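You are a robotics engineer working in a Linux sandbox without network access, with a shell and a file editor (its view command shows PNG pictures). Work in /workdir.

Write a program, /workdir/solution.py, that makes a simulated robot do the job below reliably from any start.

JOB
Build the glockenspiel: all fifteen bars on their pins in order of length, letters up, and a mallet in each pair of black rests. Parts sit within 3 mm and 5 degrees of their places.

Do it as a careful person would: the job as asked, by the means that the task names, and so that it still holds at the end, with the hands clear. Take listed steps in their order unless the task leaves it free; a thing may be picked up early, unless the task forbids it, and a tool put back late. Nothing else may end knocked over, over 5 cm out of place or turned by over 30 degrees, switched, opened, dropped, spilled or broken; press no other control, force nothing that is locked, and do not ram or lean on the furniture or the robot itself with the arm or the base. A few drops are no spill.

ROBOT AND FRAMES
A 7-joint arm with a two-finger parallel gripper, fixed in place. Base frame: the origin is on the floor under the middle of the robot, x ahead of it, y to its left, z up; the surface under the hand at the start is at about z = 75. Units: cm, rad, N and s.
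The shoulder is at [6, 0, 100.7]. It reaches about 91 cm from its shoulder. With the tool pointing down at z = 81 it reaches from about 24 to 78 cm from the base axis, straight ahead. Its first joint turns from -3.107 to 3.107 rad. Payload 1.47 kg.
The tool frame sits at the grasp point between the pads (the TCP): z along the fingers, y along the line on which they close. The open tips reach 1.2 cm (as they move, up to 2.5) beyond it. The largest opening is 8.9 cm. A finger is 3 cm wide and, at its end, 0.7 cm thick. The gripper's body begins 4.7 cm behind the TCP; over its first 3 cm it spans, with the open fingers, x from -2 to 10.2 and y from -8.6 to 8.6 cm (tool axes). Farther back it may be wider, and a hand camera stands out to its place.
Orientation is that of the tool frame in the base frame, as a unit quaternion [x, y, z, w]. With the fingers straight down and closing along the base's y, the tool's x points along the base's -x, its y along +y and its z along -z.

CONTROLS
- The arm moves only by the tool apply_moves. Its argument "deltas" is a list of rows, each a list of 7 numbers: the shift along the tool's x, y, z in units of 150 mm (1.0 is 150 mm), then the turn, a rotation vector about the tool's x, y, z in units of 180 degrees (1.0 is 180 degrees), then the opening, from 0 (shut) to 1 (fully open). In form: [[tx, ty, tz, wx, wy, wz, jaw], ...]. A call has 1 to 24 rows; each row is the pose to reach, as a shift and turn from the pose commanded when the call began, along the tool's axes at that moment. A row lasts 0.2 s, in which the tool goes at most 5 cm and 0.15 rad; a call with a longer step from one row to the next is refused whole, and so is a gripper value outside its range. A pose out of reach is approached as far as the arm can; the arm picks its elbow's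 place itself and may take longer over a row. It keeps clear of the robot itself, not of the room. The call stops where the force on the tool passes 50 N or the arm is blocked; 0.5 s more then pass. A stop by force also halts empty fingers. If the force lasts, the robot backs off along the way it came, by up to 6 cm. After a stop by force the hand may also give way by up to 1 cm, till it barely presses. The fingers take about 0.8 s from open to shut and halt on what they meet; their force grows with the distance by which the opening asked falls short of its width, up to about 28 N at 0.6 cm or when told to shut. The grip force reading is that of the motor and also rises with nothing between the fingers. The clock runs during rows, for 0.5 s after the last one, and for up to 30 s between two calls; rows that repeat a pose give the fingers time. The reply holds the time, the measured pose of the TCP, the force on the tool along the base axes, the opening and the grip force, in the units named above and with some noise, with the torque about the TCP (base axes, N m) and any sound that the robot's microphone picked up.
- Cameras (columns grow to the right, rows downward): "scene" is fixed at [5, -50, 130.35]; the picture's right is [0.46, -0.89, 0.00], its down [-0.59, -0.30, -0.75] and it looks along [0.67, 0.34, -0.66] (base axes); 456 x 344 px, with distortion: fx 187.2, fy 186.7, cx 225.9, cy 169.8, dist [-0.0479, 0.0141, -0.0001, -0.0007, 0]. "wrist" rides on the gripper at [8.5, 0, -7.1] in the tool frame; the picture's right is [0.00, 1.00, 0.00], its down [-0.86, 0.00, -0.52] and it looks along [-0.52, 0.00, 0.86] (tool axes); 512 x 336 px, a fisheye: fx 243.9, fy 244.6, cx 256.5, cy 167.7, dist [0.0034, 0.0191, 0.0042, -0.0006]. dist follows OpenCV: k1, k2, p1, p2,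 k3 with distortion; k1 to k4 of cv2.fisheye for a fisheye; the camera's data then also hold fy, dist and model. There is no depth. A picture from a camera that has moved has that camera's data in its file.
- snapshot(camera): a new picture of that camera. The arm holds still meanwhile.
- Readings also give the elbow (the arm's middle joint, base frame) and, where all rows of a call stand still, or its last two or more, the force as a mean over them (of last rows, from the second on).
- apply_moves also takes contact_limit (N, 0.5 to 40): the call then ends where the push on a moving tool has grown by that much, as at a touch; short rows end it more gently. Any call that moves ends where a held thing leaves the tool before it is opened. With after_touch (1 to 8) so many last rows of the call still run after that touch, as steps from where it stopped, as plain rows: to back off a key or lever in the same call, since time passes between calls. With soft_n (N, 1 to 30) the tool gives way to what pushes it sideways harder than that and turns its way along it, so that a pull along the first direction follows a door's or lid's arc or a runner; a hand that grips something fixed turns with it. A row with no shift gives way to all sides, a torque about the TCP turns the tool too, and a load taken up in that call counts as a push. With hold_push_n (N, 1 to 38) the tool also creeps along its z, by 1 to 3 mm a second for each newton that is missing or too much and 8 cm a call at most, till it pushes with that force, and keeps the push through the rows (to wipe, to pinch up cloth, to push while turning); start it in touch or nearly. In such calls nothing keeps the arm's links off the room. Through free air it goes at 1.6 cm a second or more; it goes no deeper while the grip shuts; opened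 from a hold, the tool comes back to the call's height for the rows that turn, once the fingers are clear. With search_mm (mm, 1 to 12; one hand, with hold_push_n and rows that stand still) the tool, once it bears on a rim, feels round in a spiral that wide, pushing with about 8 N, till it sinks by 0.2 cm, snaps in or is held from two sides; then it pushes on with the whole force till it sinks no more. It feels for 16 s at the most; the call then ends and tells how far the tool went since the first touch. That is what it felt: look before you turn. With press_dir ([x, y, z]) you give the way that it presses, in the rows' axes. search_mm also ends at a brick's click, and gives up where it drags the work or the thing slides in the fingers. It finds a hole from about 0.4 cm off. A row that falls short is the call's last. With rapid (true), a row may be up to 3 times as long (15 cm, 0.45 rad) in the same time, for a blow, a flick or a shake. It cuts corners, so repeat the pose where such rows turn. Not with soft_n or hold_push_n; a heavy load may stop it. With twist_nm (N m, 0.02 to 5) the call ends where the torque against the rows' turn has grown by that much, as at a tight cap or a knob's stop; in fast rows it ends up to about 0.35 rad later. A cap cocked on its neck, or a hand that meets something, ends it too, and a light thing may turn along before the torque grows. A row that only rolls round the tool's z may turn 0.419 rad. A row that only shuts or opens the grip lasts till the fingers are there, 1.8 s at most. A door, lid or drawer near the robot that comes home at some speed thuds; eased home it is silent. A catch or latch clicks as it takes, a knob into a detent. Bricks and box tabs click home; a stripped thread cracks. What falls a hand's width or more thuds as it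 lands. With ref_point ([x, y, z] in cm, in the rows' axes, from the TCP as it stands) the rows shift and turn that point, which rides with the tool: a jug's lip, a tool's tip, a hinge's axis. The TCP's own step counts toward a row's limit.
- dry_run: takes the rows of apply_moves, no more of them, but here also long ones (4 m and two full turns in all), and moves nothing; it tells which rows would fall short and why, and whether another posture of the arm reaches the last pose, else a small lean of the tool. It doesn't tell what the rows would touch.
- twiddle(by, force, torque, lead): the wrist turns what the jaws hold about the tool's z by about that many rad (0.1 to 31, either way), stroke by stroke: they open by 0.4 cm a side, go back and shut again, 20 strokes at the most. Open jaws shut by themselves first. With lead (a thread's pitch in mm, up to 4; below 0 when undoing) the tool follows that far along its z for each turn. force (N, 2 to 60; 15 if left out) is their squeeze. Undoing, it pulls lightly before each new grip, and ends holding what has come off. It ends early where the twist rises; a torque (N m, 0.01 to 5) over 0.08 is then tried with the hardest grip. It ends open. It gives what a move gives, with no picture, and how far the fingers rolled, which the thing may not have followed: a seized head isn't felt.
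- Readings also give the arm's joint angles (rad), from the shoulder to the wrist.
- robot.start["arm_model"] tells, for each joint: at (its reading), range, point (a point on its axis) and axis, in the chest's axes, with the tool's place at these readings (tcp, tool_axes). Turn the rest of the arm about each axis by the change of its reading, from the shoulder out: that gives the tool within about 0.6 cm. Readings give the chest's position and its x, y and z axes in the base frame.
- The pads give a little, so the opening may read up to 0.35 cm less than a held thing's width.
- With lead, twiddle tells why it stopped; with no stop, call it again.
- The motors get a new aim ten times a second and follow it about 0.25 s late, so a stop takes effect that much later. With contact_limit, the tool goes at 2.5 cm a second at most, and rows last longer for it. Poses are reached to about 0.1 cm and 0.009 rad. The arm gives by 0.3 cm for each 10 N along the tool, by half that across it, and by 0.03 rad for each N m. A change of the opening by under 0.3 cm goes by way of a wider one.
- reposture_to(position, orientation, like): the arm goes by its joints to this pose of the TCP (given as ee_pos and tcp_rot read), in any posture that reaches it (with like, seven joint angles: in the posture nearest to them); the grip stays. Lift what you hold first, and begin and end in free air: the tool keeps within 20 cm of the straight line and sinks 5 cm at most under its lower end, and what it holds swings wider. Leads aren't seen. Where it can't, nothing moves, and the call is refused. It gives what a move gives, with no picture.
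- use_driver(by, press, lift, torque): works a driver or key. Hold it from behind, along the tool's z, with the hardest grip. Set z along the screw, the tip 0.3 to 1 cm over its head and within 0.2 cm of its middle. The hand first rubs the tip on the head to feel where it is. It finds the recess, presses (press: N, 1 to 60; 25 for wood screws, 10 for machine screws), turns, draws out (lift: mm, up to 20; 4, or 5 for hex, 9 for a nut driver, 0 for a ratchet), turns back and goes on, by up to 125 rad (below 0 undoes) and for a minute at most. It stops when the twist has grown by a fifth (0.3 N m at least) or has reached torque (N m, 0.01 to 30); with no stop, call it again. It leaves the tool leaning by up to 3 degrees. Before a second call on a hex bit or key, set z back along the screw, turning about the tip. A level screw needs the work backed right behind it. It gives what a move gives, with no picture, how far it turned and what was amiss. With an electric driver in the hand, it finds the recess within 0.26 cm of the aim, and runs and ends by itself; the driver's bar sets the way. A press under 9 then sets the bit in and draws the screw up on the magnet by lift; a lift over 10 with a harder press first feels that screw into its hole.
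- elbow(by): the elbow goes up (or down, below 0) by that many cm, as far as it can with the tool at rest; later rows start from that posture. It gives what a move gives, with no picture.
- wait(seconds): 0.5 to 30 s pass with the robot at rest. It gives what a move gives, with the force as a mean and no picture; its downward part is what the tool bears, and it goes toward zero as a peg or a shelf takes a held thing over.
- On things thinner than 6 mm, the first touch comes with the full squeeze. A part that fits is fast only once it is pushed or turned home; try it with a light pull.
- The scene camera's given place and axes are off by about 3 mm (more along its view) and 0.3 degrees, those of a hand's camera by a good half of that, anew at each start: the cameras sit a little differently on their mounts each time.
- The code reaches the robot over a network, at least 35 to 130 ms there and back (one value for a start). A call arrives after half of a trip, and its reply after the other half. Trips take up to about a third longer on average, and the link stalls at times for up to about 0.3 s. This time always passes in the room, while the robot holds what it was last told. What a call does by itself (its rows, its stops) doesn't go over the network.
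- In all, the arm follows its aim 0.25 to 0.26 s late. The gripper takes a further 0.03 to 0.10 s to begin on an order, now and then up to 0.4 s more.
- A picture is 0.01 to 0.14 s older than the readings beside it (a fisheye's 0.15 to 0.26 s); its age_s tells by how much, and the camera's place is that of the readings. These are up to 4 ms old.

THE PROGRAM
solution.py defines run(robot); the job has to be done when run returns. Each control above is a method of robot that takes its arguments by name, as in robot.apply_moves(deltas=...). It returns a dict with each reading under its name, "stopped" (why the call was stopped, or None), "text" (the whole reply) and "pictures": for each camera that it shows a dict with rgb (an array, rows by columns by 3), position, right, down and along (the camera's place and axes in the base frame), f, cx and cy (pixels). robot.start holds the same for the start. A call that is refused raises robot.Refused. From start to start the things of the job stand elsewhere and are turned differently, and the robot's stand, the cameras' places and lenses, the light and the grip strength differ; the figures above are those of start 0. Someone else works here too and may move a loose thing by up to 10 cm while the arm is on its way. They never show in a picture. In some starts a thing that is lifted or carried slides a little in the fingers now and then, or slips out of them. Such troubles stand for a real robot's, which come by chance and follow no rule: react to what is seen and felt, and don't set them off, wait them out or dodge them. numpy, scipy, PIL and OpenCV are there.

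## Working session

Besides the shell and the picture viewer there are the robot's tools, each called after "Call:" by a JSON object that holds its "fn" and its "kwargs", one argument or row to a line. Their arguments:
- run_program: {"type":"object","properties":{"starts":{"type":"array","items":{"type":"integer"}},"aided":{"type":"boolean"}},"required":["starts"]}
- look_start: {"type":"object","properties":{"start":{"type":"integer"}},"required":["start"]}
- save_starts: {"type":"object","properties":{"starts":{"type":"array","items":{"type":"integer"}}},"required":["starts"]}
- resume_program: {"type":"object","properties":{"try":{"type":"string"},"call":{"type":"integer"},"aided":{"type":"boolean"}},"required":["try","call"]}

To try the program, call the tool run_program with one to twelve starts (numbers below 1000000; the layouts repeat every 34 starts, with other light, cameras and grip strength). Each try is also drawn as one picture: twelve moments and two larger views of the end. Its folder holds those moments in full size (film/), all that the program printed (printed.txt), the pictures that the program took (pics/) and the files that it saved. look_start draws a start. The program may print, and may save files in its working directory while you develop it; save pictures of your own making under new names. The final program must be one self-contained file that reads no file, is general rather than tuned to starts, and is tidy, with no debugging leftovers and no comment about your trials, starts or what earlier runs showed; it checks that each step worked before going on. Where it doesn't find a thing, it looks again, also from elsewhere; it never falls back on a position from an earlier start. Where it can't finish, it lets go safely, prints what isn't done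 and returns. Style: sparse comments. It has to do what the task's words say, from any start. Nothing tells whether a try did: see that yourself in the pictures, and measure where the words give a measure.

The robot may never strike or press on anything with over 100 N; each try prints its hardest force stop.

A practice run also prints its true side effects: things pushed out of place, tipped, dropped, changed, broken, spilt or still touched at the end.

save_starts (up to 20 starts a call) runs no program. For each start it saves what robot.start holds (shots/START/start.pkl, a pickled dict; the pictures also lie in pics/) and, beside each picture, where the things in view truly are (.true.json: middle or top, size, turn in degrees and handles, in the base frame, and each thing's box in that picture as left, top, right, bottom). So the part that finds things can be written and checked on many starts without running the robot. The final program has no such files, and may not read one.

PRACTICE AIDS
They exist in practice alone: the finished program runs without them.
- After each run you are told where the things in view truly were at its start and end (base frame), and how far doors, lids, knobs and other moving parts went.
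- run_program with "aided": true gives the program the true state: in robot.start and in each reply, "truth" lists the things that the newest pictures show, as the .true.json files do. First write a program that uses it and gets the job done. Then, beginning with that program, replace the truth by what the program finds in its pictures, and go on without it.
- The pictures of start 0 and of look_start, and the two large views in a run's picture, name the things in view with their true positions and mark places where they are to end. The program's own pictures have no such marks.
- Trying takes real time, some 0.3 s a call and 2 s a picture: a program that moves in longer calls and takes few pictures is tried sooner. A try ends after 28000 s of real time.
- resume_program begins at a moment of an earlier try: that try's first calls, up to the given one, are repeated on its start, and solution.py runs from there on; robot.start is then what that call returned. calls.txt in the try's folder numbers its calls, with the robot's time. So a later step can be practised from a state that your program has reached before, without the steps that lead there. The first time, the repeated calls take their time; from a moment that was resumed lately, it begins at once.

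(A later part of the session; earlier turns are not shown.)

View /workdir/v/o.png

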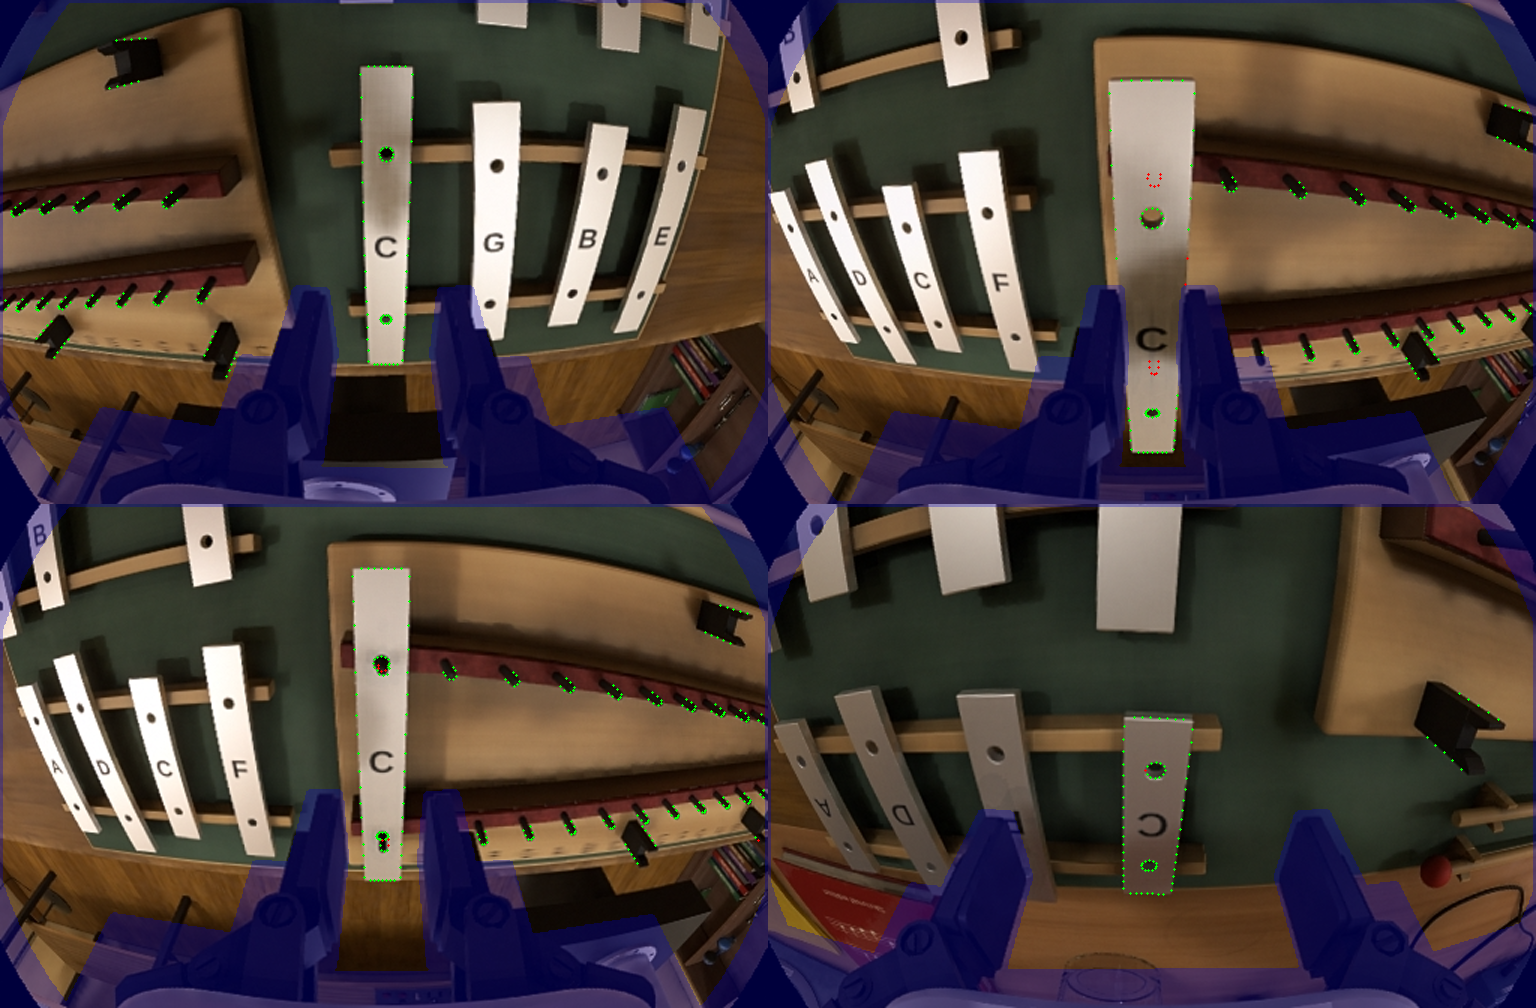

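```bash
cd /workdir && ls -la . src runs && cat src/a_head.py src/b_view.py
```

```text
.:
total 84
drwxr-xr-x  8 agent agent 4096 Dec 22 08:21 .
drwxr-xr-x 22 root  root  4096 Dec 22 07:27 ..
-rw-r--r--  1 agent agent 1753 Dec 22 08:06 cam0.py
-rw-r--r--  1 agent agent 1353 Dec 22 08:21 dev.py
-rw-r--r--  1 agent agent 5271 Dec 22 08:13 fit0.py
-rw-r--r--  1 agent agent  614 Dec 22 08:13 geo.pkl
-rw-r--r--  1 agent agent  614 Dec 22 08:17 geo2.pkl
-rw-r--r--  1 agent agent 1495 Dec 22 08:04 lib0.py
-rw-r--r--  1 agent agent 2375 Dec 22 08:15 lib1.py
drwxr-xr-x  2 agent agent 4096 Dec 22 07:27 pics
drwxr-xr-x  7 agent agent 4096 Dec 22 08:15 runs
drwxr-xr-x 36 agent agent 4096 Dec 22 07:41 shots
-rw-r--r--  1 agent agent 3345 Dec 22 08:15 solution.py
drwxr-xr-x  2 agent agent 4096 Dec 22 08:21 src
drwxr-xr-x  3 agent agent 4096 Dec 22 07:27 start0
-rw-r--r--  1 agent agent  845 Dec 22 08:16 t1.py
-rw-r--r--  1 agent agent 1830 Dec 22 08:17 t2.py
-rw-r--r--  1 agent agent 1601 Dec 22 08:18 t3.py
-rw-r--r--  1 agent agent 1272 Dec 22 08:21 t4.py
drwxr-xr-x  2 agent agent 4096 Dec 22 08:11 v

runs:
total 28
drwxr-xr-x 7 agent agent 4096 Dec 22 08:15 .
drwxr-xr-x 8 agent agent 4096 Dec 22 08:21 ..
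drwxr-xr-x 3 agent agent 4096 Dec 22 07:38 002_start1
drwxr-xr-x 3 agent agent 4096 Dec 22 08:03 004_start9
drwxr-xr-x 4 agent agent 4096 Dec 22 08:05 005_start0
drwxr-xr-x 4 agent agent 4096 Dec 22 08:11 006_start0
drwxr-xr-x 4 agent agent 4096 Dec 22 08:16 007_start0

src:
total 28
drwxr-xr-x 2 agent agent 4096 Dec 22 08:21 .
drwxr-xr-x 8 agent agent 4096 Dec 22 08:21 ..
-rw-r--r-- 1 agent agent 1605 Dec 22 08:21 a_head.py
-rw-r--r-- 1 agent agent 5569 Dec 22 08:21 b_view.py
-rw-r--r-- 1 agent agent 6987 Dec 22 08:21 c_parts.py
"""Builds the glockenspiel, guided by the wrist camera. Units: cm, rad, N."""
import itertools

import cv2
import numpy as np
from scipy.spatial.transform import Rotation

SHOULDER = np.array([6.0, 0.0, 100.7])
ARM_SPAN, WRIST_BACK, WRIST_SIDE = 64.9, 24.7, 7.6
TIP, FINGER_HALF, FINGER_THICK = 2.47, 1.5, 0.9
DESK_Z = 75.0

SEMITONES = np.array([0, 2, 4, 5, 7, 9, 11, 12, 14, 16, 17, 19, 21, 23, 24])
LENGTHS = 16.0 * 2.0 ** (-SEMITONES / 24)
LETTERS = "CDEFGAB"
NOTES = range(len(LENGTHS))
BAR_HALF, BAR_THICK, HOLE_R = 1.0, 0.5, 0.3

# Heights are over the frame's underside, which lies on the tray's mat.
TRAY, RACK, BOARD, FELT, PIN_TOP = 0.8, 1.2, 1.6, 3.8, 5.4
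PIN_R, PIN_PITCH = 0.2, 2.45
REST_X, REST_Y, REST_FLOOR, REST_TOP = 7.6, (-0.5, -15.5), 3.75, 4.6
REST_HALF = np.array([0.84, 0.39])
HEAD_R, SHAFT_R, SHAFT_LENGTH = 0.9, 0.4, 21.1

X, Y, Z = np.eye(3)


def unit(v):
    return v / (np.linalg.norm(v, axis=-1, keepdims=True) + 1e-12)


def turn(vector):
    return Rotation.from_rotvec(vector).as_matrix()


def heading(v):
    return np.arctan2(v[1], v[0])


def level(angle):
    return np.array([np.cos(angle), np.sin(angle), 0.0])


def wrap(angle):
    return (angle + np.pi) % (2 * np.pi) - np.pi


def ramp(value, low, high):
    return np.clip((value - low) / (high - low), 0, 1)


def lattice(*axes):
    return np.array(list(itertools.product(*axes)), float)


def pin_offset(note):
    return 0.276 * (16.0 - 8.0 * note / 14)


def bar_length(note):
    extended = np.r_[LENGTHS[0] + 2.7, LENGTHS, LENGTHS[-1] - 1.2]
    return np.interp(note, np.r_[-3, NOTES, 17], extended)


class View:
    """A wrist picture, with the camera's pose corrected by its mounting error."""

    def __init__(self, picture, tcp, axes, opening, mount):
        self.tcp, self.axes = tcp, axes
        self.focal = np.array([picture["f"], picture["fy"]])
        self.centre = np.array([picture["cx"], picture["cy"]])
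        self.lens = np.r_[np.asarray(picture["dist"])[::-1], 1.0]
        given = np.array([picture["right"], picture["down"], picture["along"]]).T
        self.given = np.array(picture["position"], float), Rotation.from_matrix(given).as_matrix()
        self.remount(mount)
        self.clear = np.ones(picture["rgb"].shape[:2], np.float32)
        self.mask_hand(opening)
        self.classify(np.asarray(picture["rgb"], np.float32))

    def remount(self, mount):
        position, axes = self.given
        self.eye, self.R = position + axes @ mount[:3], axes @ turn(mount[3:])

    def project(self, points):
        q = (points - self.eye) @ self.R
        r = np.hypot(q[..., 0], q[..., 1]) + 1e-9
        angle = np.minimum(np.arctan2(r, q[..., 2]), 1.6)
        scale = angle * np.polyval(self.lens, angle ** 2) / r
        return q[..., :2] * scale[..., None] * self.focal + self.centre

    def sample(self, image, pixels):
        shape = pixels.shape[:-1]
        grid = pixels.reshape(shape[0], -1, 2).astype(np.float32)
        return cv2.remap(image, grid, None, cv2.INTER_LINEAR).reshape(shape + image.shape[2:])

    def at(self, image, points):
        return self.sample(image, self.project(points))

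    def block(self, points):
        hull = cv2.convexHull(np.round(self.project(points)).astype(np.int32))
        cv2.fillConvexPoly(self.clear, hull, 0)
        cv2.polylines(self.clear, [hull], True, 0, 3)

    def mask_hand(self, opening):
        rows, columns = np.indices(self.clear.shape)
        self.clear[np.hypot(columns - self.centre[0], rows - self.centre[1]) > 1.1 * self.focal[0]] = 0
        self.clear[:2], self.clear[-2:], self.clear[:, :2], self.clear[:, -2:] = 0, 0, 0, 0
        inner, tip = opening / 2, min(TIP, 3.7 - 0.28 * opening)
        boxes = [lattice((-2.2, 2.2), np.linspace(-5.3, 5.3, 7), (-4.7, -6.0))]
        for side in (-1, 1):
            boxes.append(lattice((-1.5, 1.5), side * (inner + np.array([0, 1.0])), (tip, tip - 4.5)))
            boxes.append(lattice((-1.6, 1.6), side * (inner + np.array([0.2, 1.9])), (tip - 3.2, tip - 7)))
            boxes.append(lattice((-1.4, 1.4), side * np.linspace(inner + 1, inner + 5.5, 4), (tip - 5.4, -6)))
        for box in boxes:
            self.block(self.tcp + box @ self.axes.T)

    def classify(self, rgb):
        """Scores each pixel for each material, with the green mat as the colour reference."""
        rgb = cv2.GaussianBlur(rgb, (0, 0), 0.6)
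        log = np.log(rgb + 4)
        green = (log[..., 0] < log[..., 1]) & (log[..., 2] < log[..., 1] - 0.1) & (rgb[..., 1] > 28)
        green &= self.clear > 0
        if green.sum() > 1500:
            rgb = rgb * np.clip(np.array([48, 55, 43]) / np.median(rgb[green], axis=0), 0.55, 1.6)
            rgb = rgb.astype(np.float32)
            log = np.log(rgb + 4)
        r, b, g = log[..., 0] - log[..., 1], log[..., 2] - log[..., 1], rgb[..., 1]
        self.light = rgb[..., 0].copy()
        self.shine = rgb @ np.float32([-0.5, 0.3, 1.0])
        self.straw = rgb @ np.float32([-0.25, 1.25, -0.3])
        self.blush = rgb @ np.float32([1.0, -1.3, 0.0])
        self.metal = ramp(b - r, -0.55, -0.37) * ramp(g, 62, 85) * ramp(r, -0.14, -0.06)
        self.wood = ramp(r, 0.08, 0.18) * ramp(r, 0.46, 0.36) * ramp(b - r, -0.4, -0.52) * ramp(g, 45, 70)
        self.mat = ramp(r, 0.05, -0.05) * ramp(b, -0.05, -0.15) * ramp(g, 110, 85)
        self.felt = ramp(r, 0.5, 0.75) * ramp(b, -0.3, -0.1)
        self.black = ramp(rgb.max(axis=2), 52, 34)
        self.red = ramp(r, 0.75, 1.05) * ramp(rgb[..., 0], 50, 80) * ramp(b, -0.55, -0.4)

    def edges(self, part, span):
        """Seeks each point of the part's outline across its edge, up to span pixels off."""
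        points, along, outward, group, shown = part.outline(part.local(self.eye))
        pixels = self.project(part.world(points))
        tangent = unit(self.project(part.world(points + 0.01 * along)) - pixels)
        normal = tangent[:, ::-1] * [1, -1]
        outside = self.project(part.world(points + 0.01 * outward)) - pixels
        normal *= np.sign((outside * normal).sum(axis=1))[:, None]
        offsets = np.arange(-span - 1.5, span + 1.6, 0.5)
        line = pixels[:, None] + offsets[:, None] * normal[:, None]
        profile = np.zeros(line.shape[:2])
        for index, image in enumerate(part.contrast(self)):
            rows = group == index
            for shift in (-0.8, 0, 0.8):
                profile[rows] += self.sample(image, line[rows] + shift * tangent[rows, None]) / 3
        fall = profile[:, :-4] - profile[:, 4:]
        offsets = offsets[2:-2]
        peak = (fall[:, 1:-1] >= fall[:, :-2]) & (fall[:, 1:-1] > fall[:, 2:])
        merit = peak * np.sqrt(np.maximum(fall[:, 1:-1], 0)) * np.exp(-0.7 * (offsets[1:-1] / span) ** 2)
        k = merit.argmax(axis=1) + 1
        before, top, after = (fall[np.arange(len(k)), k + d] for d in (-1, 0, 1))
        offset = offsets[k] + 0.25 * np.clip((before - after) / (before - 2 * top + after - 1e-9), -1, 1)
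        shown = shown & (self.sample(self.clear, pixels) > 0.99)
        weight = shown * (merit.max(axis=1) > 0) * ramp(top, 4, 16)
        return pixels + offset[:, None] * normal, normal, weight, offset, group, shown
```

```bash
cd /workdir && cat src/c_parts.py dev.py lib1.py
```

```text
class Part:
    """A rigid part. Subclasses give its outline in groups, each brighter inside in one image."""

    def __init__(self, p, R, note=0.0):
        self.p, self.R, self.note = np.array(p, float), R, note

    def world(self, points):
        return points @ self.R.T + self.p

    def local(self, points):
        return (points - self.p) @ self.R

    def moved(self, step):
        return type(self)(self.world(step[:3]), self.R @ turn(step[3:6]), self.note + step[6])

    def carried(self, shift, rotation):
        return type(self)(rotation @ self.p + shift, rotation @ self.R, self.note)

    @staticmethod
    def join(*groups):
        """Stacks (group number, points, tangents, outward normals, shown) into one outline."""
        columns = [[], [], [], [], []]
        for number, points, along, outward, shown in groups:
            values = (points, along + 0 * points, outward + 0 * points,
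                      np.full(len(points), number), np.ones(len(points), bool) & shown)
            for column, value in zip(columns, values):
                column.append(value)
        return [np.concatenate(column) for column in columns]


class Bar(Part):
    """Origin in the middle of the top face, x along the bar."""

    @property
    def half(self):
        return bar_length(self.note) / 2

    def hull(self, margin=0.0):
        reach = self.half + margin
        return self.world(lattice(np.linspace(-reach, reach, 9),
                                  (-BAR_HALF - margin, BAR_HALF + margin), (0, -BAR_THICK)))

    def contrast(self, view):
        return [view.shine] * 4

    def outline(self, eye):
        along = np.linspace(-1, 1, 18)[:, None] * (self.half - 0.3) * X
        across = np.linspace(-0.7, 0.7, 7)[:, None] * Y
        ring = np.array([level(a) for a in np.arange(12) * np.pi / 6])
        groups = []
        for side in (-1, 1):
            groups += [(0, along + side * BAR_HALF * Y, X, side * Y, True),
                       (1 + (side > 0), across + side * self.half * X, Y, side * X, True),
                       (3, side * pin_offset(self.note) * X + HOLE_R * ring, np.cross(Z, ring), -ring, True)]
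        return self.join(*groups)


class Frame(Part):
    """Origin under the middle of the pins, y toward the long bars, x away from the letters."""

    PINS = np.array([[side * pin_offset(n), (7 - n) * PIN_PITCH, PIN_TOP - PIN_R]
                     for n in NOTES for side in (-1, 1)])
    RESTS = lattice((-REST_X, REST_X), REST_Y, (0,))

    def seat(self, note):
        return Bar(self.world(np.array([0, (7 - note) * PIN_PITCH, FELT + BAR_THICK])), self.R, note)

    def cradle(self, side):
        return self.world(np.array([side * REST_X, np.mean(REST_Y), REST_FLOOR + SHAFT_R]))

    def contrast(self, view):
        return [-view.light] * 2

    def outline(self, eye):
        sight = unit(self.PINS - eye)
        aside = unit(np.cross(sight, Z))
        above = np.cross(aside, sight)
        near = np.linalg.norm(self.PINS - eye, axis=1) < 2.2 * eye[2]
        groups = []
        for side, drop in itertools.product((-1, 1), (0.15, 0.55)):
            groups.append((0, self.PINS + side * PIN_R * aside - drop * Z, Z, side * aside, near))
        for angle in (-0.7, 0, 0.7):
            outward = np.cos(angle) * above + np.sin(angle) * aside
            groups.append((0, self.PINS + PIN_R * outward, np.cross(sight, outward), outward, near))
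        posts = np.repeat(self.RESTS, 5, axis=0) + np.tile(np.linspace(2.4, REST_TOP - 0.3, 5), 4)[:, None] * Z
        for corner in lattice((-1, 1), (-1, 1), (0,)):
            points = posts + corner * np.r_[REST_HALF, 0]
            facing = ((eye - points) * corner > 0).sum(axis=1)
            near = np.linalg.norm(points - eye, axis=1) < 2.2 * eye[2]
            groups.append((1, points, Z, corner, near & (facing == 1)))
        return self.join(*groups)


class Mallet(Part):
    """Origin in the middle of the head, x from the handle toward the head."""

    def hull(self, margin=0.0):
        reach = HEAD_R + margin
        return self.world(lattice(np.linspace(-SHAFT_LENGTH, reach, 12), (-reach, reach), (-SHAFT_R, SHAFT_R)))

    def contrast(self, view):
        return [view.blush, view.straw]

    def outline(self, eye):
        sight = unit(-eye)
        aside = unit(np.cross(X, sight))
        ahead = np.cross(sight, aside)
        angles = np.linspace(-2.3, 2.3, 20)[:, None]
        outward = np.cos(angles) * ahead + np.sin(angles) * aside
        shaft = np.linspace(-SHAFT_LENGTH + 0.5, -1.5, 30)[:, None] * X
        return self.join((0, HEAD_R * outward, np.cross(sight, outward), outward, True),
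                         (1, shaft + SHAFT_R * aside, X, aside, True),
                         (1, shaft - SHAFT_R * aside, X, -aside, True))


def fit(part, views, freedom, spans=(6, 4, 2.5, 2), mount=None):
    """Lays the part's outline on the pictures' edges.

    freedom: how far the part may plausibly be off in shift, turn (own axes) and note.
    With mount given, the camera's mounting error is fitted too, in place.
    """
    freedom = np.r_[freedom, np.zeros(6) if mount is None else [0.3] * 3 + [0.006] * 3]
    free = np.flatnonzero(freedom)
    step = np.r_[np.zeros(7), np.zeros(6) if mount is None else mount]

    def misfit(step, found):
        trial, errors = part.moved(step), []
        for view, (pixels, normal, *_) in zip(views, found):
            if mount is not None:
                view.remount(step[7:])
            points = trial.world(trial.outline(trial.local(view.eye))[0])
            errors.append(((view.project(points) - pixels) * normal).sum(axis=1))
        return np.concatenate(errors)

    for span in spans:
        found = [view.edges(part.moved(step), span) for view in views]
        weight = np.concatenate([edges[2] for edges in found])
        error = misfit(step, found)
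        slope = np.array([misfit(step + 1e-4 * np.eye(13)[k], found) - error for k in free]).T / 1e-4
        change = np.zeros(len(free))
        for scale in np.geomspace(span, span / 4, 5):
            trust = weight / (1 + ((error + slope @ change) / scale) ** 2) ** 2
            stiffness = np.diag(freedom[free] ** -2.0)
            change = -np.linalg.solve(slope.T @ (trust[:, None] * slope) + stiffness,
                                      slope.T @ (trust * error) + stiffness @ step[free])
        step[free] += change
        misfit(step, found)
    if mount is not None:
        mount[:] = step[7:]
    return part.moved(step)


def support(part, views):
    """For each group of the outline, the share that lies on edges; nan where too little is in sight."""
    _, _, weight, offset, group, shown = (np.concatenate(c) for c in zip(*(v.edges(part, 2) for v in views)))
    good = (weight > 0.15) & (np.abs(offset) < 1.3)
    return np.array([good[rows].mean() if rows.sum() >= 4 else np.nan
                     for rows in (shown & (group == g) for g in range(group.max() + 1))])

import json, pickle, glob, os, sys, numpy as np, cv2
def build(parts=None):
    return ''.join(open(f).read() for f in sorted(glob.glob('/workdir/src/[a-y]_*.py')))
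exec(compile(build(), 'built', 'exec'))
np.set_printoptions(precision=3, suppress=True, linewidth=200)
def view_of(rec, mount=np.zeros(6)):
    m = rec.get('move', rec)
    return View(rec['pictures']['wrist'], np.array(m['ee_pos']), Rotation.from_quat(m['tcp_rot']).as_matrix(), m['opening'], mount), rec['pictures']['wrist']['rgb']
def draw(view, rgb, parts, k=2, mask=True):
    im = cv2.resize(np.ascontiguousarray(rgb[:, :, ::-1]), None, fx=k, fy=k, interpolation=cv2.INTER_CUBIC)
    if mask:
        m = cv2.resize(view.clear, None, fx=k, fy=k) < 0.5
        im[m] = im[m] * 0.7 + np.array([60, 0, 0])
    for p in parts:
        px, n, w, off, g, sh = view.edges(p, 2)
        for q, o, ww, s in zip(px - off[:, None] * n, off, w, sh):
            if s: cv2.circle(im, tuple(int(round((z + .5) * k - .5)) for z in q), 1, (0, 255, 0) if ww > .15 and abs(o) < 1.3 else (0, 0, 255), -1)
    return im
def sheet(ims, cols, name='v/o.png'):
    ims = list(ims); ims += [ims[0] * 0] * (-len(ims) % cols)
    cv2.imwrite('/workdir/' + name, np.vstack([np.hstack(ims[i:i + cols]) for i in range(0, len(ims), cols)]))
def ypr(R): return np.degrees(Rotation.from_matrix(R).as_euler('ZYX'))
import numpy as np, pickle, time
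from scipy.spatial.transform import Rotation as Rot
PI=np.pi
def tool(yaw, lean=(0,0)):
    # yaw: direction of the tool's x; lean: horizontal direction*angle toward which the fingers point
    return Rot.from_rotvec([lean[1], -lean[0], 0]).as_matrix() @ Rot.from_euler('z', yaw).as_matrix() @ np.diag([1., -1, -1])
class Arm:
    def __init__(s, robot):
        s.r = robot; s.last = robot.start; s.jaw = 1.0; s.log = []
    @property
    def p(s): return np.array(s.last['ee_pos'], float)
    @property
    def R(s): return Rot.from_quat(s.last['tcp_rot']).as_matrix()
    def home(s,p):
        az=np.arctan2(p[1],p[0]-6)
        s.last = s.r.reposture_to(position=p, orientation=list(Rot.from_matrix(tool(az)).as_quat()), like=[az,0,0,1.9,0,1.4,0])
        s.q=np.r_[p,az,0,0]
    def go(s, p, yaw=None, lean=(0,0), jaw=None, step=4.0, hold=0, **kw):
        q1=np.r_[p, s.q[3] if yaw is None else yaw, lean]
        if jaw is not None: s.jaw = jaw
        while True:
            q0=s.q; R0=tool(q0[3],q0[4:])
            n = int(max(1, np.ceil(np.linalg.norm((q1-q0)[:3]) / step), np.ceil(np.linalg.norm((q1-q0)[3:]) / 0.135)))
            m = min(n, 24 - hold); rows=[]
            for i in range(m):
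                q=q0+(q1-q0)*(i+1)/n
                rows.append(list(R0.T@(q-q0)[:3]/15)+list(Rot.from_matrix(R0.T@tool(q[3],q[4:])).as_rotvec()/PI)+[s.jaw])
                if np.linalg.norm((q-q0)[3:])>2.9: break
            m=len(rows)
            rows += [rows[-1]] * hold
            s.last = s.r.apply_moves(deltas=[[float(x) for x in r] for r in rows], **kw)
            s.q=q
            if s.last['stopped']:
                d=(q-q0)[:3]; s.q=q0+(q-q0)*np.clip((s.p-q0[:3])@d/(d@d+1e-9),0,1)
            if m == n or s.last['stopped']: return s.last
    def rep(a,tag):
        r=a.last; print(tag, r['t'], r['ee_pos'], 'err',(a.p-a.q[:3]).round(2), np.round(Rot.from_matrix(a.R@tool(a.q[3],a.q[4:]).T).as_rotvec(),3), str(r['stopped'])[:60], r['force'], r['opening'], r['joint angles'], r['elbow'][2])
    def snap(s, tag='', cam='wrist'):
        r = s.r.snapshot(camera=cam)
        rec = {k: v for k, v in r.items()}
        rec['tag'] = tag; rec['move'] = {k: v for k, v in s.last.items() if k != 'pictures'}
        s.log.append(rec)
        return r
    def save(s):
        pickle.dump(s.log, open('log.pkl', 'wb'))
```

```bash
cd /workdir && cat solution.py cam0.py t4.py; ls runs/005_start0 runs/005_start0/pics runs/007_start0/pics; cat runs/007_start0/printed.txt | head -60; cat shots/0/pics/000_wrist.true.json | head -c 2500
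```

```text
import numpy as np, pickle, time
from scipy.spatial.transform import Rotation as Rot
PI=np.pi
def tool(yaw, lean=(0,0)):
    # yaw: direction of the tool's x; lean: horizontal direction*angle toward which the fingers point
    return Rot.from_rotvec([lean[1], -lean[0], 0]).as_matrix() @ Rot.from_euler('z', yaw).as_matrix() @ np.diag([1., -1, -1])
class Arm:
    def __init__(s, robot):
        s.r = robot; s.last = robot.start; s.jaw = 1.0; s.log = []
    @property
    def p(s): return np.array(s.last['ee_pos'], float)
    @property
    def R(s): return Rot.from_quat(s.last['tcp_rot']).as_matrix()
    def home(s,p):
        az=np.arctan2(p[1],p[0]-6)
        s.last = s.r.reposture_to(position=p, orientation=list(Rot.from_matrix(tool(az)).as_quat()), like=[az,0,0,1.9,0,1.4,0])
        s.q=np.r_[p,az,0,0]
    def go(s, p, yaw=None, lean=(0,0), jaw=None, step=4.0, hold=0, **kw):
        q1=np.r_[p, s.q[3] if yaw is None else yaw, lean]
        if jaw is not None: s.jaw = jaw
        while True:
            q0=s.q; R0=tool(q0[3],q0[4:])
            n = int(max(1, np.ceil(np.linalg.norm((q1-q0)[:3]) / step), np.ceil(np.linalg.norm((q1-q0)[3:]) / 0.135)))
            m = min(n, 24 - hold); rows=[]
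            for i in range(m):
                q=q0+(q1-q0)*(i+1)/n
                rows.append(list(R0.T@(q-q0)[:3]/15)+list(Rot.from_matrix(R0.T@tool(q[3],q[4:])).as_rotvec()/PI)+[s.jaw])
                if np.linalg.norm((q-q0)[3:])>2.9: break
            m=len(rows)
            rows += [rows[-1]] * hold
            s.last = s.r.apply_moves(deltas=[[float(x) for x in r] for r in rows], **kw)
            s.q=q
            if s.last['stopped']:
                d=(q-q0)[:3]; s.q=q0+(q-q0)*np.clip((s.p-q0[:3])@d/(d@d+1e-9),0,1)
            if m == n or s.last['stopped']: return s.last
    def rep(a,tag):
        r=a.last; print(tag, r['t'], r['ee_pos'], 'err',(a.p-a.q[:3]).round(2), np.round(Rot.from_matrix(a.R@tool(a.q[3],a.q[4:]).T).as_rotvec(),3), str(r['stopped'])[:60], r['force'], r['opening'], r['joint angles'], r['elbow'][2])
    def snap(s, tag='', cam='wrist'):
        r = s.r.snapshot(camera=cam)
        rec = {k: v for k, v in r.items()}
        rec['tag'] = tag; rec['move'] = {k: v for k, v in s.last.items() if k != 'pictures'}
        s.log.append(rec)
        return r
    def save(s):
        pickle.dump(s.log, open('log.pkl', 'wb'))

def run(robot):
    a = Arm(robot)
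    a.home([45,10,103]); a.rep('home')
    for p,yaw,lean in [([50,18,90],0,(0,0)),([46.3,6,85],0,(0,0)),([46.3,30,85],0,(0,0)),([46.3,14,85],-PI/2,(0,0)),([46.3,20,85],PI/2,(0,0))]:
        a.go(p,yaw,lean); a.rep('go'); a.snap('s0')
        a.last=robot.wait(seconds=0.5); a.rep('  wait'); a.snap('s1')
    for p,yaw,lean in [([50,18,87],0,(0.5,0)),([44,18,87],0,(-0.4,0)),([46,14,87],0,(0,0.45)),([46,22,87],0,(0,-0.45)),
                       ([38.7,4.5,85],PI/2,(0,-0.45)),([38.7,19,85],PI/2,(0,-0.45)),([38.7,19,84],PI/2,(0,0)),([38.7,10,84],PI/2,(0,0.3)),([54,19,85],PI/2,(0,-0.45)),([59.5,14,82],PI/2,(0,0)),([59.5,26,83],PI/2,(0,0.2))]:
        a.go(p,yaw,lean,hold=2,jaw=0.3); a.rep('go'); a.snap('t')
    a.go([45,0,100],0)
    az=np.arctan2(-0.8897*-1*0+0.3414,0.6654)
    a.go([30,-37,108],az-PI/2,hold=2); a.rep('sc'); a.snap('g','scene')
    a.go([30,-37,108],az,hold=2); a.rep('sc'); a.snap('g','scene')
    a.save()
import numpy as np, cv2, pickle
from scipy.spatial.transform import Rotation as Rot
class Cam:
    def __init__(s, pic, corr=None):
        s.pic=pic; s.rgb=pic['rgb']; s.p=np.array(pic['position'],float)
        R=np.array([pic['right'],pic['down'],pic['along']],float).T
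        u,_,vt=np.linalg.svd(R); s.R=u@vt
        if corr is not None:
            s.p=s.p+s.R@corr[:3]; s.R=s.R@Rot.from_rotvec(corr[3:6]).as_matrix()
        s.f=np.array([pic['f'],pic['fy']]); s.c=np.array([pic['cx'],pic['cy']]); s.k=np.array(pic['dist'])
        if corr is not None and len(corr)>6:
            s.f=s.f*(1+corr[6]); s.c=s.c+corr[7:9]
    def proj(s,P):
        q=(np.asarray(P,float)-s.p)@s.R
        r=np.hypot(q[...,0],q[...,1])+1e-12; t=np.arctan2(r,q[...,2]); t2=t*t; k=s.k
        d=t*(1+t2*(k[0]+t2*(k[1]+t2*(k[2]+t2*k[3]))))
        return q[...,:2]*(d/r)[...,None]*s.f+s.c
    def ray(s,uv):
        m=(np.asarray(uv,float)-s.c)/s.f; d=np.linalg.norm(m,axis=-1)+1e-12; t=d.copy(); k=s.k
        for _ in range(12):
            t2=t*t; t=d/(1+t2*(k[0]+t2*(k[1]+t2*(k[2]+t2*k[3]))))
        q=np.concatenate([m*(np.sin(t)/d)[...,None],np.cos(t)[...,None]],-1)
        return q@s.R.T
    def hit(s,uv,z):
        r=s.ray(uv); return s.p+r*((z-s.p[2])/r[...,2])[...,None]
    def ortho(s,x0,x1,y0,y1,z,res):
        X,Y=np.meshgrid(np.arange(x0,x1,res),np.arange(y0,y1,res),indexing='ij')
        uv=s.proj(np.stack([X,Y,np.full_like(X,z)],-1)).astype(np.float32)
        return cv2.remap(s.rgb,uv[...,0],uv[...,1],cv2.INTER_CUBIC)
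def tri(obs):
    A=np.zeros((3,3));b=np.zeros(3)
    for c,uv in obs:
        r=c.ray(uv);M=np.eye(3)-np.outer(r,r);A+=M;b+=M@c.p
    P=np.linalg.solve(A,b)
    return P,[np.round(c.proj(P)-uv,1).tolist() for c,uv in obs]
from dev import *
import time
A=pickle.load(open('runs/005_start0/log.pkl','rb'));B=pickle.load(open('runs/007_start0/log.pkl','rb'));C=pickle.load(open('runs/006_start0/log.pkl','rb'))
V=[view_of(B[i])[0] for i in (1,7,9,10,11,12,13)]
mount=np.zeros(6); t=time.time()
F=fit(Frame([46.6,17.7,75.8],turn(0.02*Z)),V,[1,1,.5,0,0,.1,0],spans=(10,8,6,4,2.5,2),mount=mount)
print(F.p,ypr(F.R),mount,support(F,V),time.time()-t)
T=[t for t in A[0]['truth'] if t['name']=='chime bar']
V=[view_of(r,mount) for r in (A[1],A[2],A[9],A[10],A[11],C[17],A[4],B[3],B[5])]
for n,t in enumerate(T):
    b=Bar(np.array(t['centre'])+[0,0,.3],turn(np.radians(t['yaw']+90)*Z),n)
    vs=[v for v,_ in V if np.linalg.norm(v.eye-b.p)<36]
    if not vs: continue
    b=fit(b,vs,[1,1,.5,.05,.05,.1,1]); print(n,t['centre'],t['yaw']+90,b.p,ypr(b.R),round(b.note,2),support(b,vs),len(vs))
ims=[]
for r,z in ((C[17],77.5),(C[21],77.5+84.92-79.12),(C[26],80.1),(A[11],77.5)):
    v,rgb=view_of(r,mount); p=[44.1,-7] if z<78 else [46.25,35.2]; n=0
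    if r is A[11]: p=[58.6,-7]; n=14
    b=fit(Bar(p+[z],turn((-.05 if z<78 else 0)*Z),n),[v],[1,1,.5,.02,.05,.1,0]); f=fit(F,[v],[1,1,0,0,0,.1,0])
    print(b.p,ypr(b.R),support(b,[v]),f.p,support(f,[v])); ims.append(draw(v,rgb,[b,f],k=1.5))
sheet(ims,2)
runs/005_start0:
calls.txt
film
film.png
log.pkl
pics
printed.txt
solution.py

runs/005_start0/pics:
000_scene.json
000_scene.png
000_wrist.json
000_wrist.png
002_wrist.json
002_wrist.png
008_wrist.json
008_wrist.png
014_wrist.json
014_wrist.png
019_wrist.json
019_wrist.png
025_wrist.json
025_wrist.png
031_wrist.json
031_wrist.png
037_wrist.json
037_wrist.png
042_wrist.json
042_wrist.png
048_wrist.json
048_wrist.png
054_wrist.json
054_wrist.png
059_wrist.json
059_wrist.png
065_wrist.json
065_wrist.png
071_wrist.json
071_wrist.png
077_wrist.json
077_wrist.png

runs/007_start0/pics:
000_scene.json
000_scene.png
000_wrist.json
000_wrist.png
003_wrist.json
003_wrist.png
006_wrist.json
006_wrist.png
008_wrist.json
008_wrist.png
010_wrist.json
010_wrist.png
013_wrist.json
013_wrist.png
015_wrist.json
015_wrist.png
017_wrist.json
017_wrist.png
020_wrist.json
020_wrist.png
024_wrist.json
024_wrist.png
026_wrist.json
026_wrist.png
029_wrist.json
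029_wrist.png
031_wrist.json
031_wrist.png
033_wrist.json
033_wrist.png
036_wrist.json
036_wrist.png
038_wrist.json
038_wrist.png
041_wrist.json
041_wrist.png
043_wrist.json
043_wrist.png
045_wrist.json
045_wrist.png
048_wrist.json
048_wrist.png
050_wrist.json
050_wrist.png
052_wrist.json
052_wrist.png
056_scene.json
056_scene.png
058_scene.json
058_scene.png
home 3.1 [44.97, 10.02, 103.0] err [-0.03  0.02  0.  ] [-0.002 -0.002  0.004] None [0.5, -1.3, -0.3] 8.88 [0.243, -0.258, 0.01, 2.129, 0.0, 1.269, -0.003] 130.47
go 4.6 [49.92, 18.05, 90.03] err [-0.08  0.05  0.03] [0.    0.004 0.002] None [0.1, 0.0, -0.2] 8.88 [0.286, 0.096, 0.105, 2.128, -0.01, 0.922, 0.398] 129.65
  wait 5.7 [49.88, 18.01, 90.03] err [-0.12  0.01  0.03] [0.002 0.002 0.002] None [0.8, 0.0, -0.3] 8.88 [0.286, 0.093, 0.105, 2.133, -0.01, 0.918, 0.394] 129.46
go 7.1 [46.19, 6.0, 85.09] err [-0.11  0.    0.09] [0.004 0.002 0.002] None [0.5, 0.0, -0.4] 8.88 [0.157, -0.026, -0.009, 2.438, 0.005, 0.73, 0.141] 130.02
  wait 8.2 [46.22, 6.04, 85.1] err [-0.08  0.04  0.1 ] [0.002 0.002 0.002] None [0.0, -0.4, -0.1] 8.88 [0.157, -0.026, -0.009, 2.436, 0.002, 0.731, 0.145] 130.2
go 10.7 [46.42, 29.97, 84.96] err [ 0.12 -0.03 -0.04] [0.002 0.    0.002] None [0.3, 0.1, -0.4] 8.88 [0.436, 0.265, 0.211, 2.073, -0.073, 0.81, 0.689] 127.58
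  wait 11.8 [46.4, 29.99, 84.96] err [ 0.1  -0.01 -0.04] [0.002 0.002 0.002] None [0.7, 0.7, -0.4] 8.88 [0.436, 0.265, 0.211, 2.073, -0.073, 0.81, 0.689] 127.58
go 15.6 [46.41, 14.05, 84.95] err [ 0.11  0.05 -0.05] [ 0.004  0.001 -0.   ] None [-0.8, -0.6, 0.8] 8.88 [0.351, 0.04, -0.017, 2.365, 0.007, 0.738, 1.899] 129.64
  wait 16.6 [46.41, 14.03, 84.94] err [ 0.11  0.03 -0.06] [ 0.004  0.001 -0.   ] None [0.7, 0.3, -0.2] 8.88 [0.351, 0.04, -0.017, 2.365, 0.007, 0.737, 1.899] 129.93
go 22.6 [46.32, 20.05, 85.01] err [0.02 0.05 0.01] [-0.003  0.     0.003] None [-0.5, 0.6, -0.4] 8.88 [0.288, 0.108, 0.176, 2.278, -0.031, 0.759, -1.089] 129.2
  wait 23.6 [46.32, 20.03, 85.0] err [0.02 0.03 0.  ] [-0.003  0.     0.001] None [0.2, 0.0, 0.1] 8.88 [0.288, 0.108, 0.176, 2.279, -0.031, 0.759, -1.087] 129.2
go 27.2 [49.98, 18.05, 87.06] err [-0.02  0.05  0.06] [-0.001 -0.001  0.004] None [-0.8, 0.4, 0.0] 2.64 [0.262, -0.017, 0.103, 2.524, -0.817, 0.232, 1.124] 129.96
go 29.6 [43.98, 18.06, 87.09] err [-0.02  0.06  0.09] [-0.     0.001 -0.002] None [-0.2, 0.5, 0.0] 2.64 [0.271, 0.246, 0.105, 1.998, 0.124, 1.276, 0.321] 127.87
go 31.6 [45.99, 13.99, 87.01] err [-0.01 -0.01  0.01] [0.002 0.002 0.002] None [0.4, -1.2, 0.3] 2.64 [0.127, -0.031, 0.035, 2.426, 0.656, 0.787, -0.321] 130.27
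go 34.2 [46.03, 22.0, 87.03] err [0.03 0.   0.03] [-0.002 -0.002 -0.002] None [0.9, 0.8, 0.3] 2.64 [0.443, 0.29, 0.244, 1.969, -0.443, 1.225, 0.911] 127.48
go 37.5 [38.66, 4.57, 85.06] err [-0.04  0.07  0.06] [0.002 0.    0.001] None [0.5, -0.8, -0.4] 2.64 [0.229, -0.152, 0.147, 2.583, -0.492, 0.941, -0.859] 130.55
go 39.3 [38.69, 19.1, 84.93] err [-0.01  0.1  -0.07] [-0.001  0.     0.   ] None [-0.2, 0.4, 0.2] 2.64 [0.393, 0.103, 0.323, 2.283, -0.412, 1.107, -0.602] 129.15
go 41.1 [38.74, 19.06, 84.04] err [0.04 0.06 0.04] [-0.003  0.    -0.003] None [0.2, 0.5, 0.1] 2.64 [0.304, -0.091, 0.225, 2.545, 0.03, 0.686, -1.065] 130.1
go 42.7 [38.73, 10.11, 84.03] err [0.03 0.11 0.03] [ 0.001 -0.     0.   ] None [-0.9, -0.4, 0.3] 2.64 [0.253, -0.225, -0.084, 2.709, 0.464, 0.658, -1.77] 130.17
go 44.9 [54.0, 19.01, 85.04] err [0.   0.01 0.04] [ 0.002 -0.    -0.001] None [-0.9, -0.6, -0.3] 2.64 [0.492, 0.457, 0.049, 1.782, -0.438, 1.183, -0.806] 124.79
go 46.7 [59.47, 14.04, 82.03] err [-0.03  0.04  0.03] [-0.003  0.     0.003] None [-0.2, 0.5, 0.3] 2.64 [0.143, 0.456, 0.126, 1.88, -0.079, 0.812, -1.264] 124.69
go 48.5 [59.49, 26.06, 83.04] err [-0.01  0.06  0.04] [-0.     0.001  0.002] None [0.0, -0.6, 0.1] 2.64 [0.176, 0.534, 0.257, 1.77, 0.079, 0.778, -1.232] 123.18
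sc 54.7 [29.92, -37.03, 108.08] err [-0.08 -0.03  0.08] [-0.    -0.004  0.003] None [0.5, -0.3, 1.0] 2.64 [-0.485, -0.147, -0.469, 1.857, -0.065, 1.415, 0.154] 130.51
sc 58.1 [29.96, -36.97, 108.0] err [-0.04  0.03  0.  ] [ 0.004 -0.001 -0.002] None [1.1, 0.8, -0.7] 2.64 [-0.372, -0.154, -0.572, 1.855, -0.082, 1.419, -1.4] 130.28
{"time_s": 0.0, "things": [{"name": "glockenspiel frame", "centre": [45.8, 18.0, 78.5], "size": [39.0, 19.0, 5.4], "yaw": -90.0, "tilt": 0, "foot_top_z": [75.8, 81.2], "box": [279, 75, 474, 185]}, {"name": "chime bar", "centre": [44.1, -7.0, 77.2], "size": [2.0, 16.0, 0.5], "yaw": -93.0, "tilt": 0, "foot_top_z": [77.0, 77.5], "box": [243, 73, 259, 165]}, {"name": "chime bar", "centre": [44.1, 53.2, 77.2], "size": [2.0, 15.1, 0.5], "yaw": -88.0, "tilt": 0, "foot_top_z": [77.0, 77.5], "box": [483, 101, 516, 164]}, {"name": "chime bar", "centre": [44.1, -22.3, 77.2], "size": [2.0, 14.3, 0.5], "yaw": -90.0, "tilt": 0, "foot_top_z": [77.0, 77.5], "box": [147, 82, 178, 161]}, {"name": "chime bar", "centre": [44.1, 43.0, 77.2], "size": [2.0, 13.8, 0.5], "yaw": -92.0, "tilt": 0, "foot_top_z": [77.0, 77.5], "box": [458, 99, 492, 161]}, {"name": "chime bar", "centre": [44.1, -12.1, 77.2], "size": [2.0, 13.1, 0.5], "yaw": -87.0, "tilt": 0, "foot_top_z": [77.0, 77.5], "box": [208, 82, 231, 158]}, {"name": "chime bar", "centre": [44.1, 58.3, 77.2], "size": [2.0, 12.3, 0.5], "yaw": -89.0, "tilt": 0, "foot_top_z": [77.0, 77.5], "box": [496, 110, 524, 160]}, {"name": "chime bar", "centre": [44.1, -17.2, 77.2], "size": [2.0, 11.6, 0.5], "yaw": -91.0, "tilt": 0, "foot_top_z": [77.0, 77.5], "box": [179, 88, 201, 154]}, {"name": "chime bar", "centre": [44.1, 48.1, 77.2], "size": [2.0, 11.3, 0.5], "yaw": -93.0, "tilt": 0, "foot_top_z": [77.0, 77.5], "box": [474, 108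, 502, 157]}, {"name": "chime bar", "centre": [58.6, -17.2, 77.2], "size": [2.0, 10.7, 0.5], "yaw": -88.0, "tilt": 0, "foot_top_z": [77.0, 77.5], "box": [191, 169, 209, 214]}, {"name": "chime bar", "centre": [58.6, 58.3, 77.2], "size": [2.0, 10.1, 0.5], "yaw": -90.0, "tilt": 0, "foot_top_z": [77.0, 77.5], "box": [479, 169, 499, 201]}, {"name": "chime bar", "centre": [58.6, -12.1, 77.2], "size": [2.0, 9.8, 0.5], "yaw": -92.0, "tilt": 0, "foot_top_z": [77.0, 77.5], "box": [219, 170, 231, 212]}, {"name": "chime bar", "centre": [58.6, 43.0, 77.2], "size": [2.0, 9.2, 0.5], "yaw": -87.0, "tilt": 0, "foot_top_z": [77.0, 77.5], "box": [445, 171, 463, 203]}, {"name": "chime bar", "centre": [58.6, -22.3, 77.2], "size": [2.0, 8.7, 0.5], "yaw": -89.0, "tilt": 0, "foot_top_z": [77.0, 77.5], "box": [167, 173, 184, 209]}, {"name": "chime bar", "centre": [58.6, 53.2, 77.2], "size": [2.0, 8.2, 0.5], "yaw": -91.0, "tilt": 0, "foot_top_z": [77.0, 77.5], "box": [469, 172, 487, 199]}, {"name": "chime bar", "centre": [58.6, -7.0, 77.2], 
```

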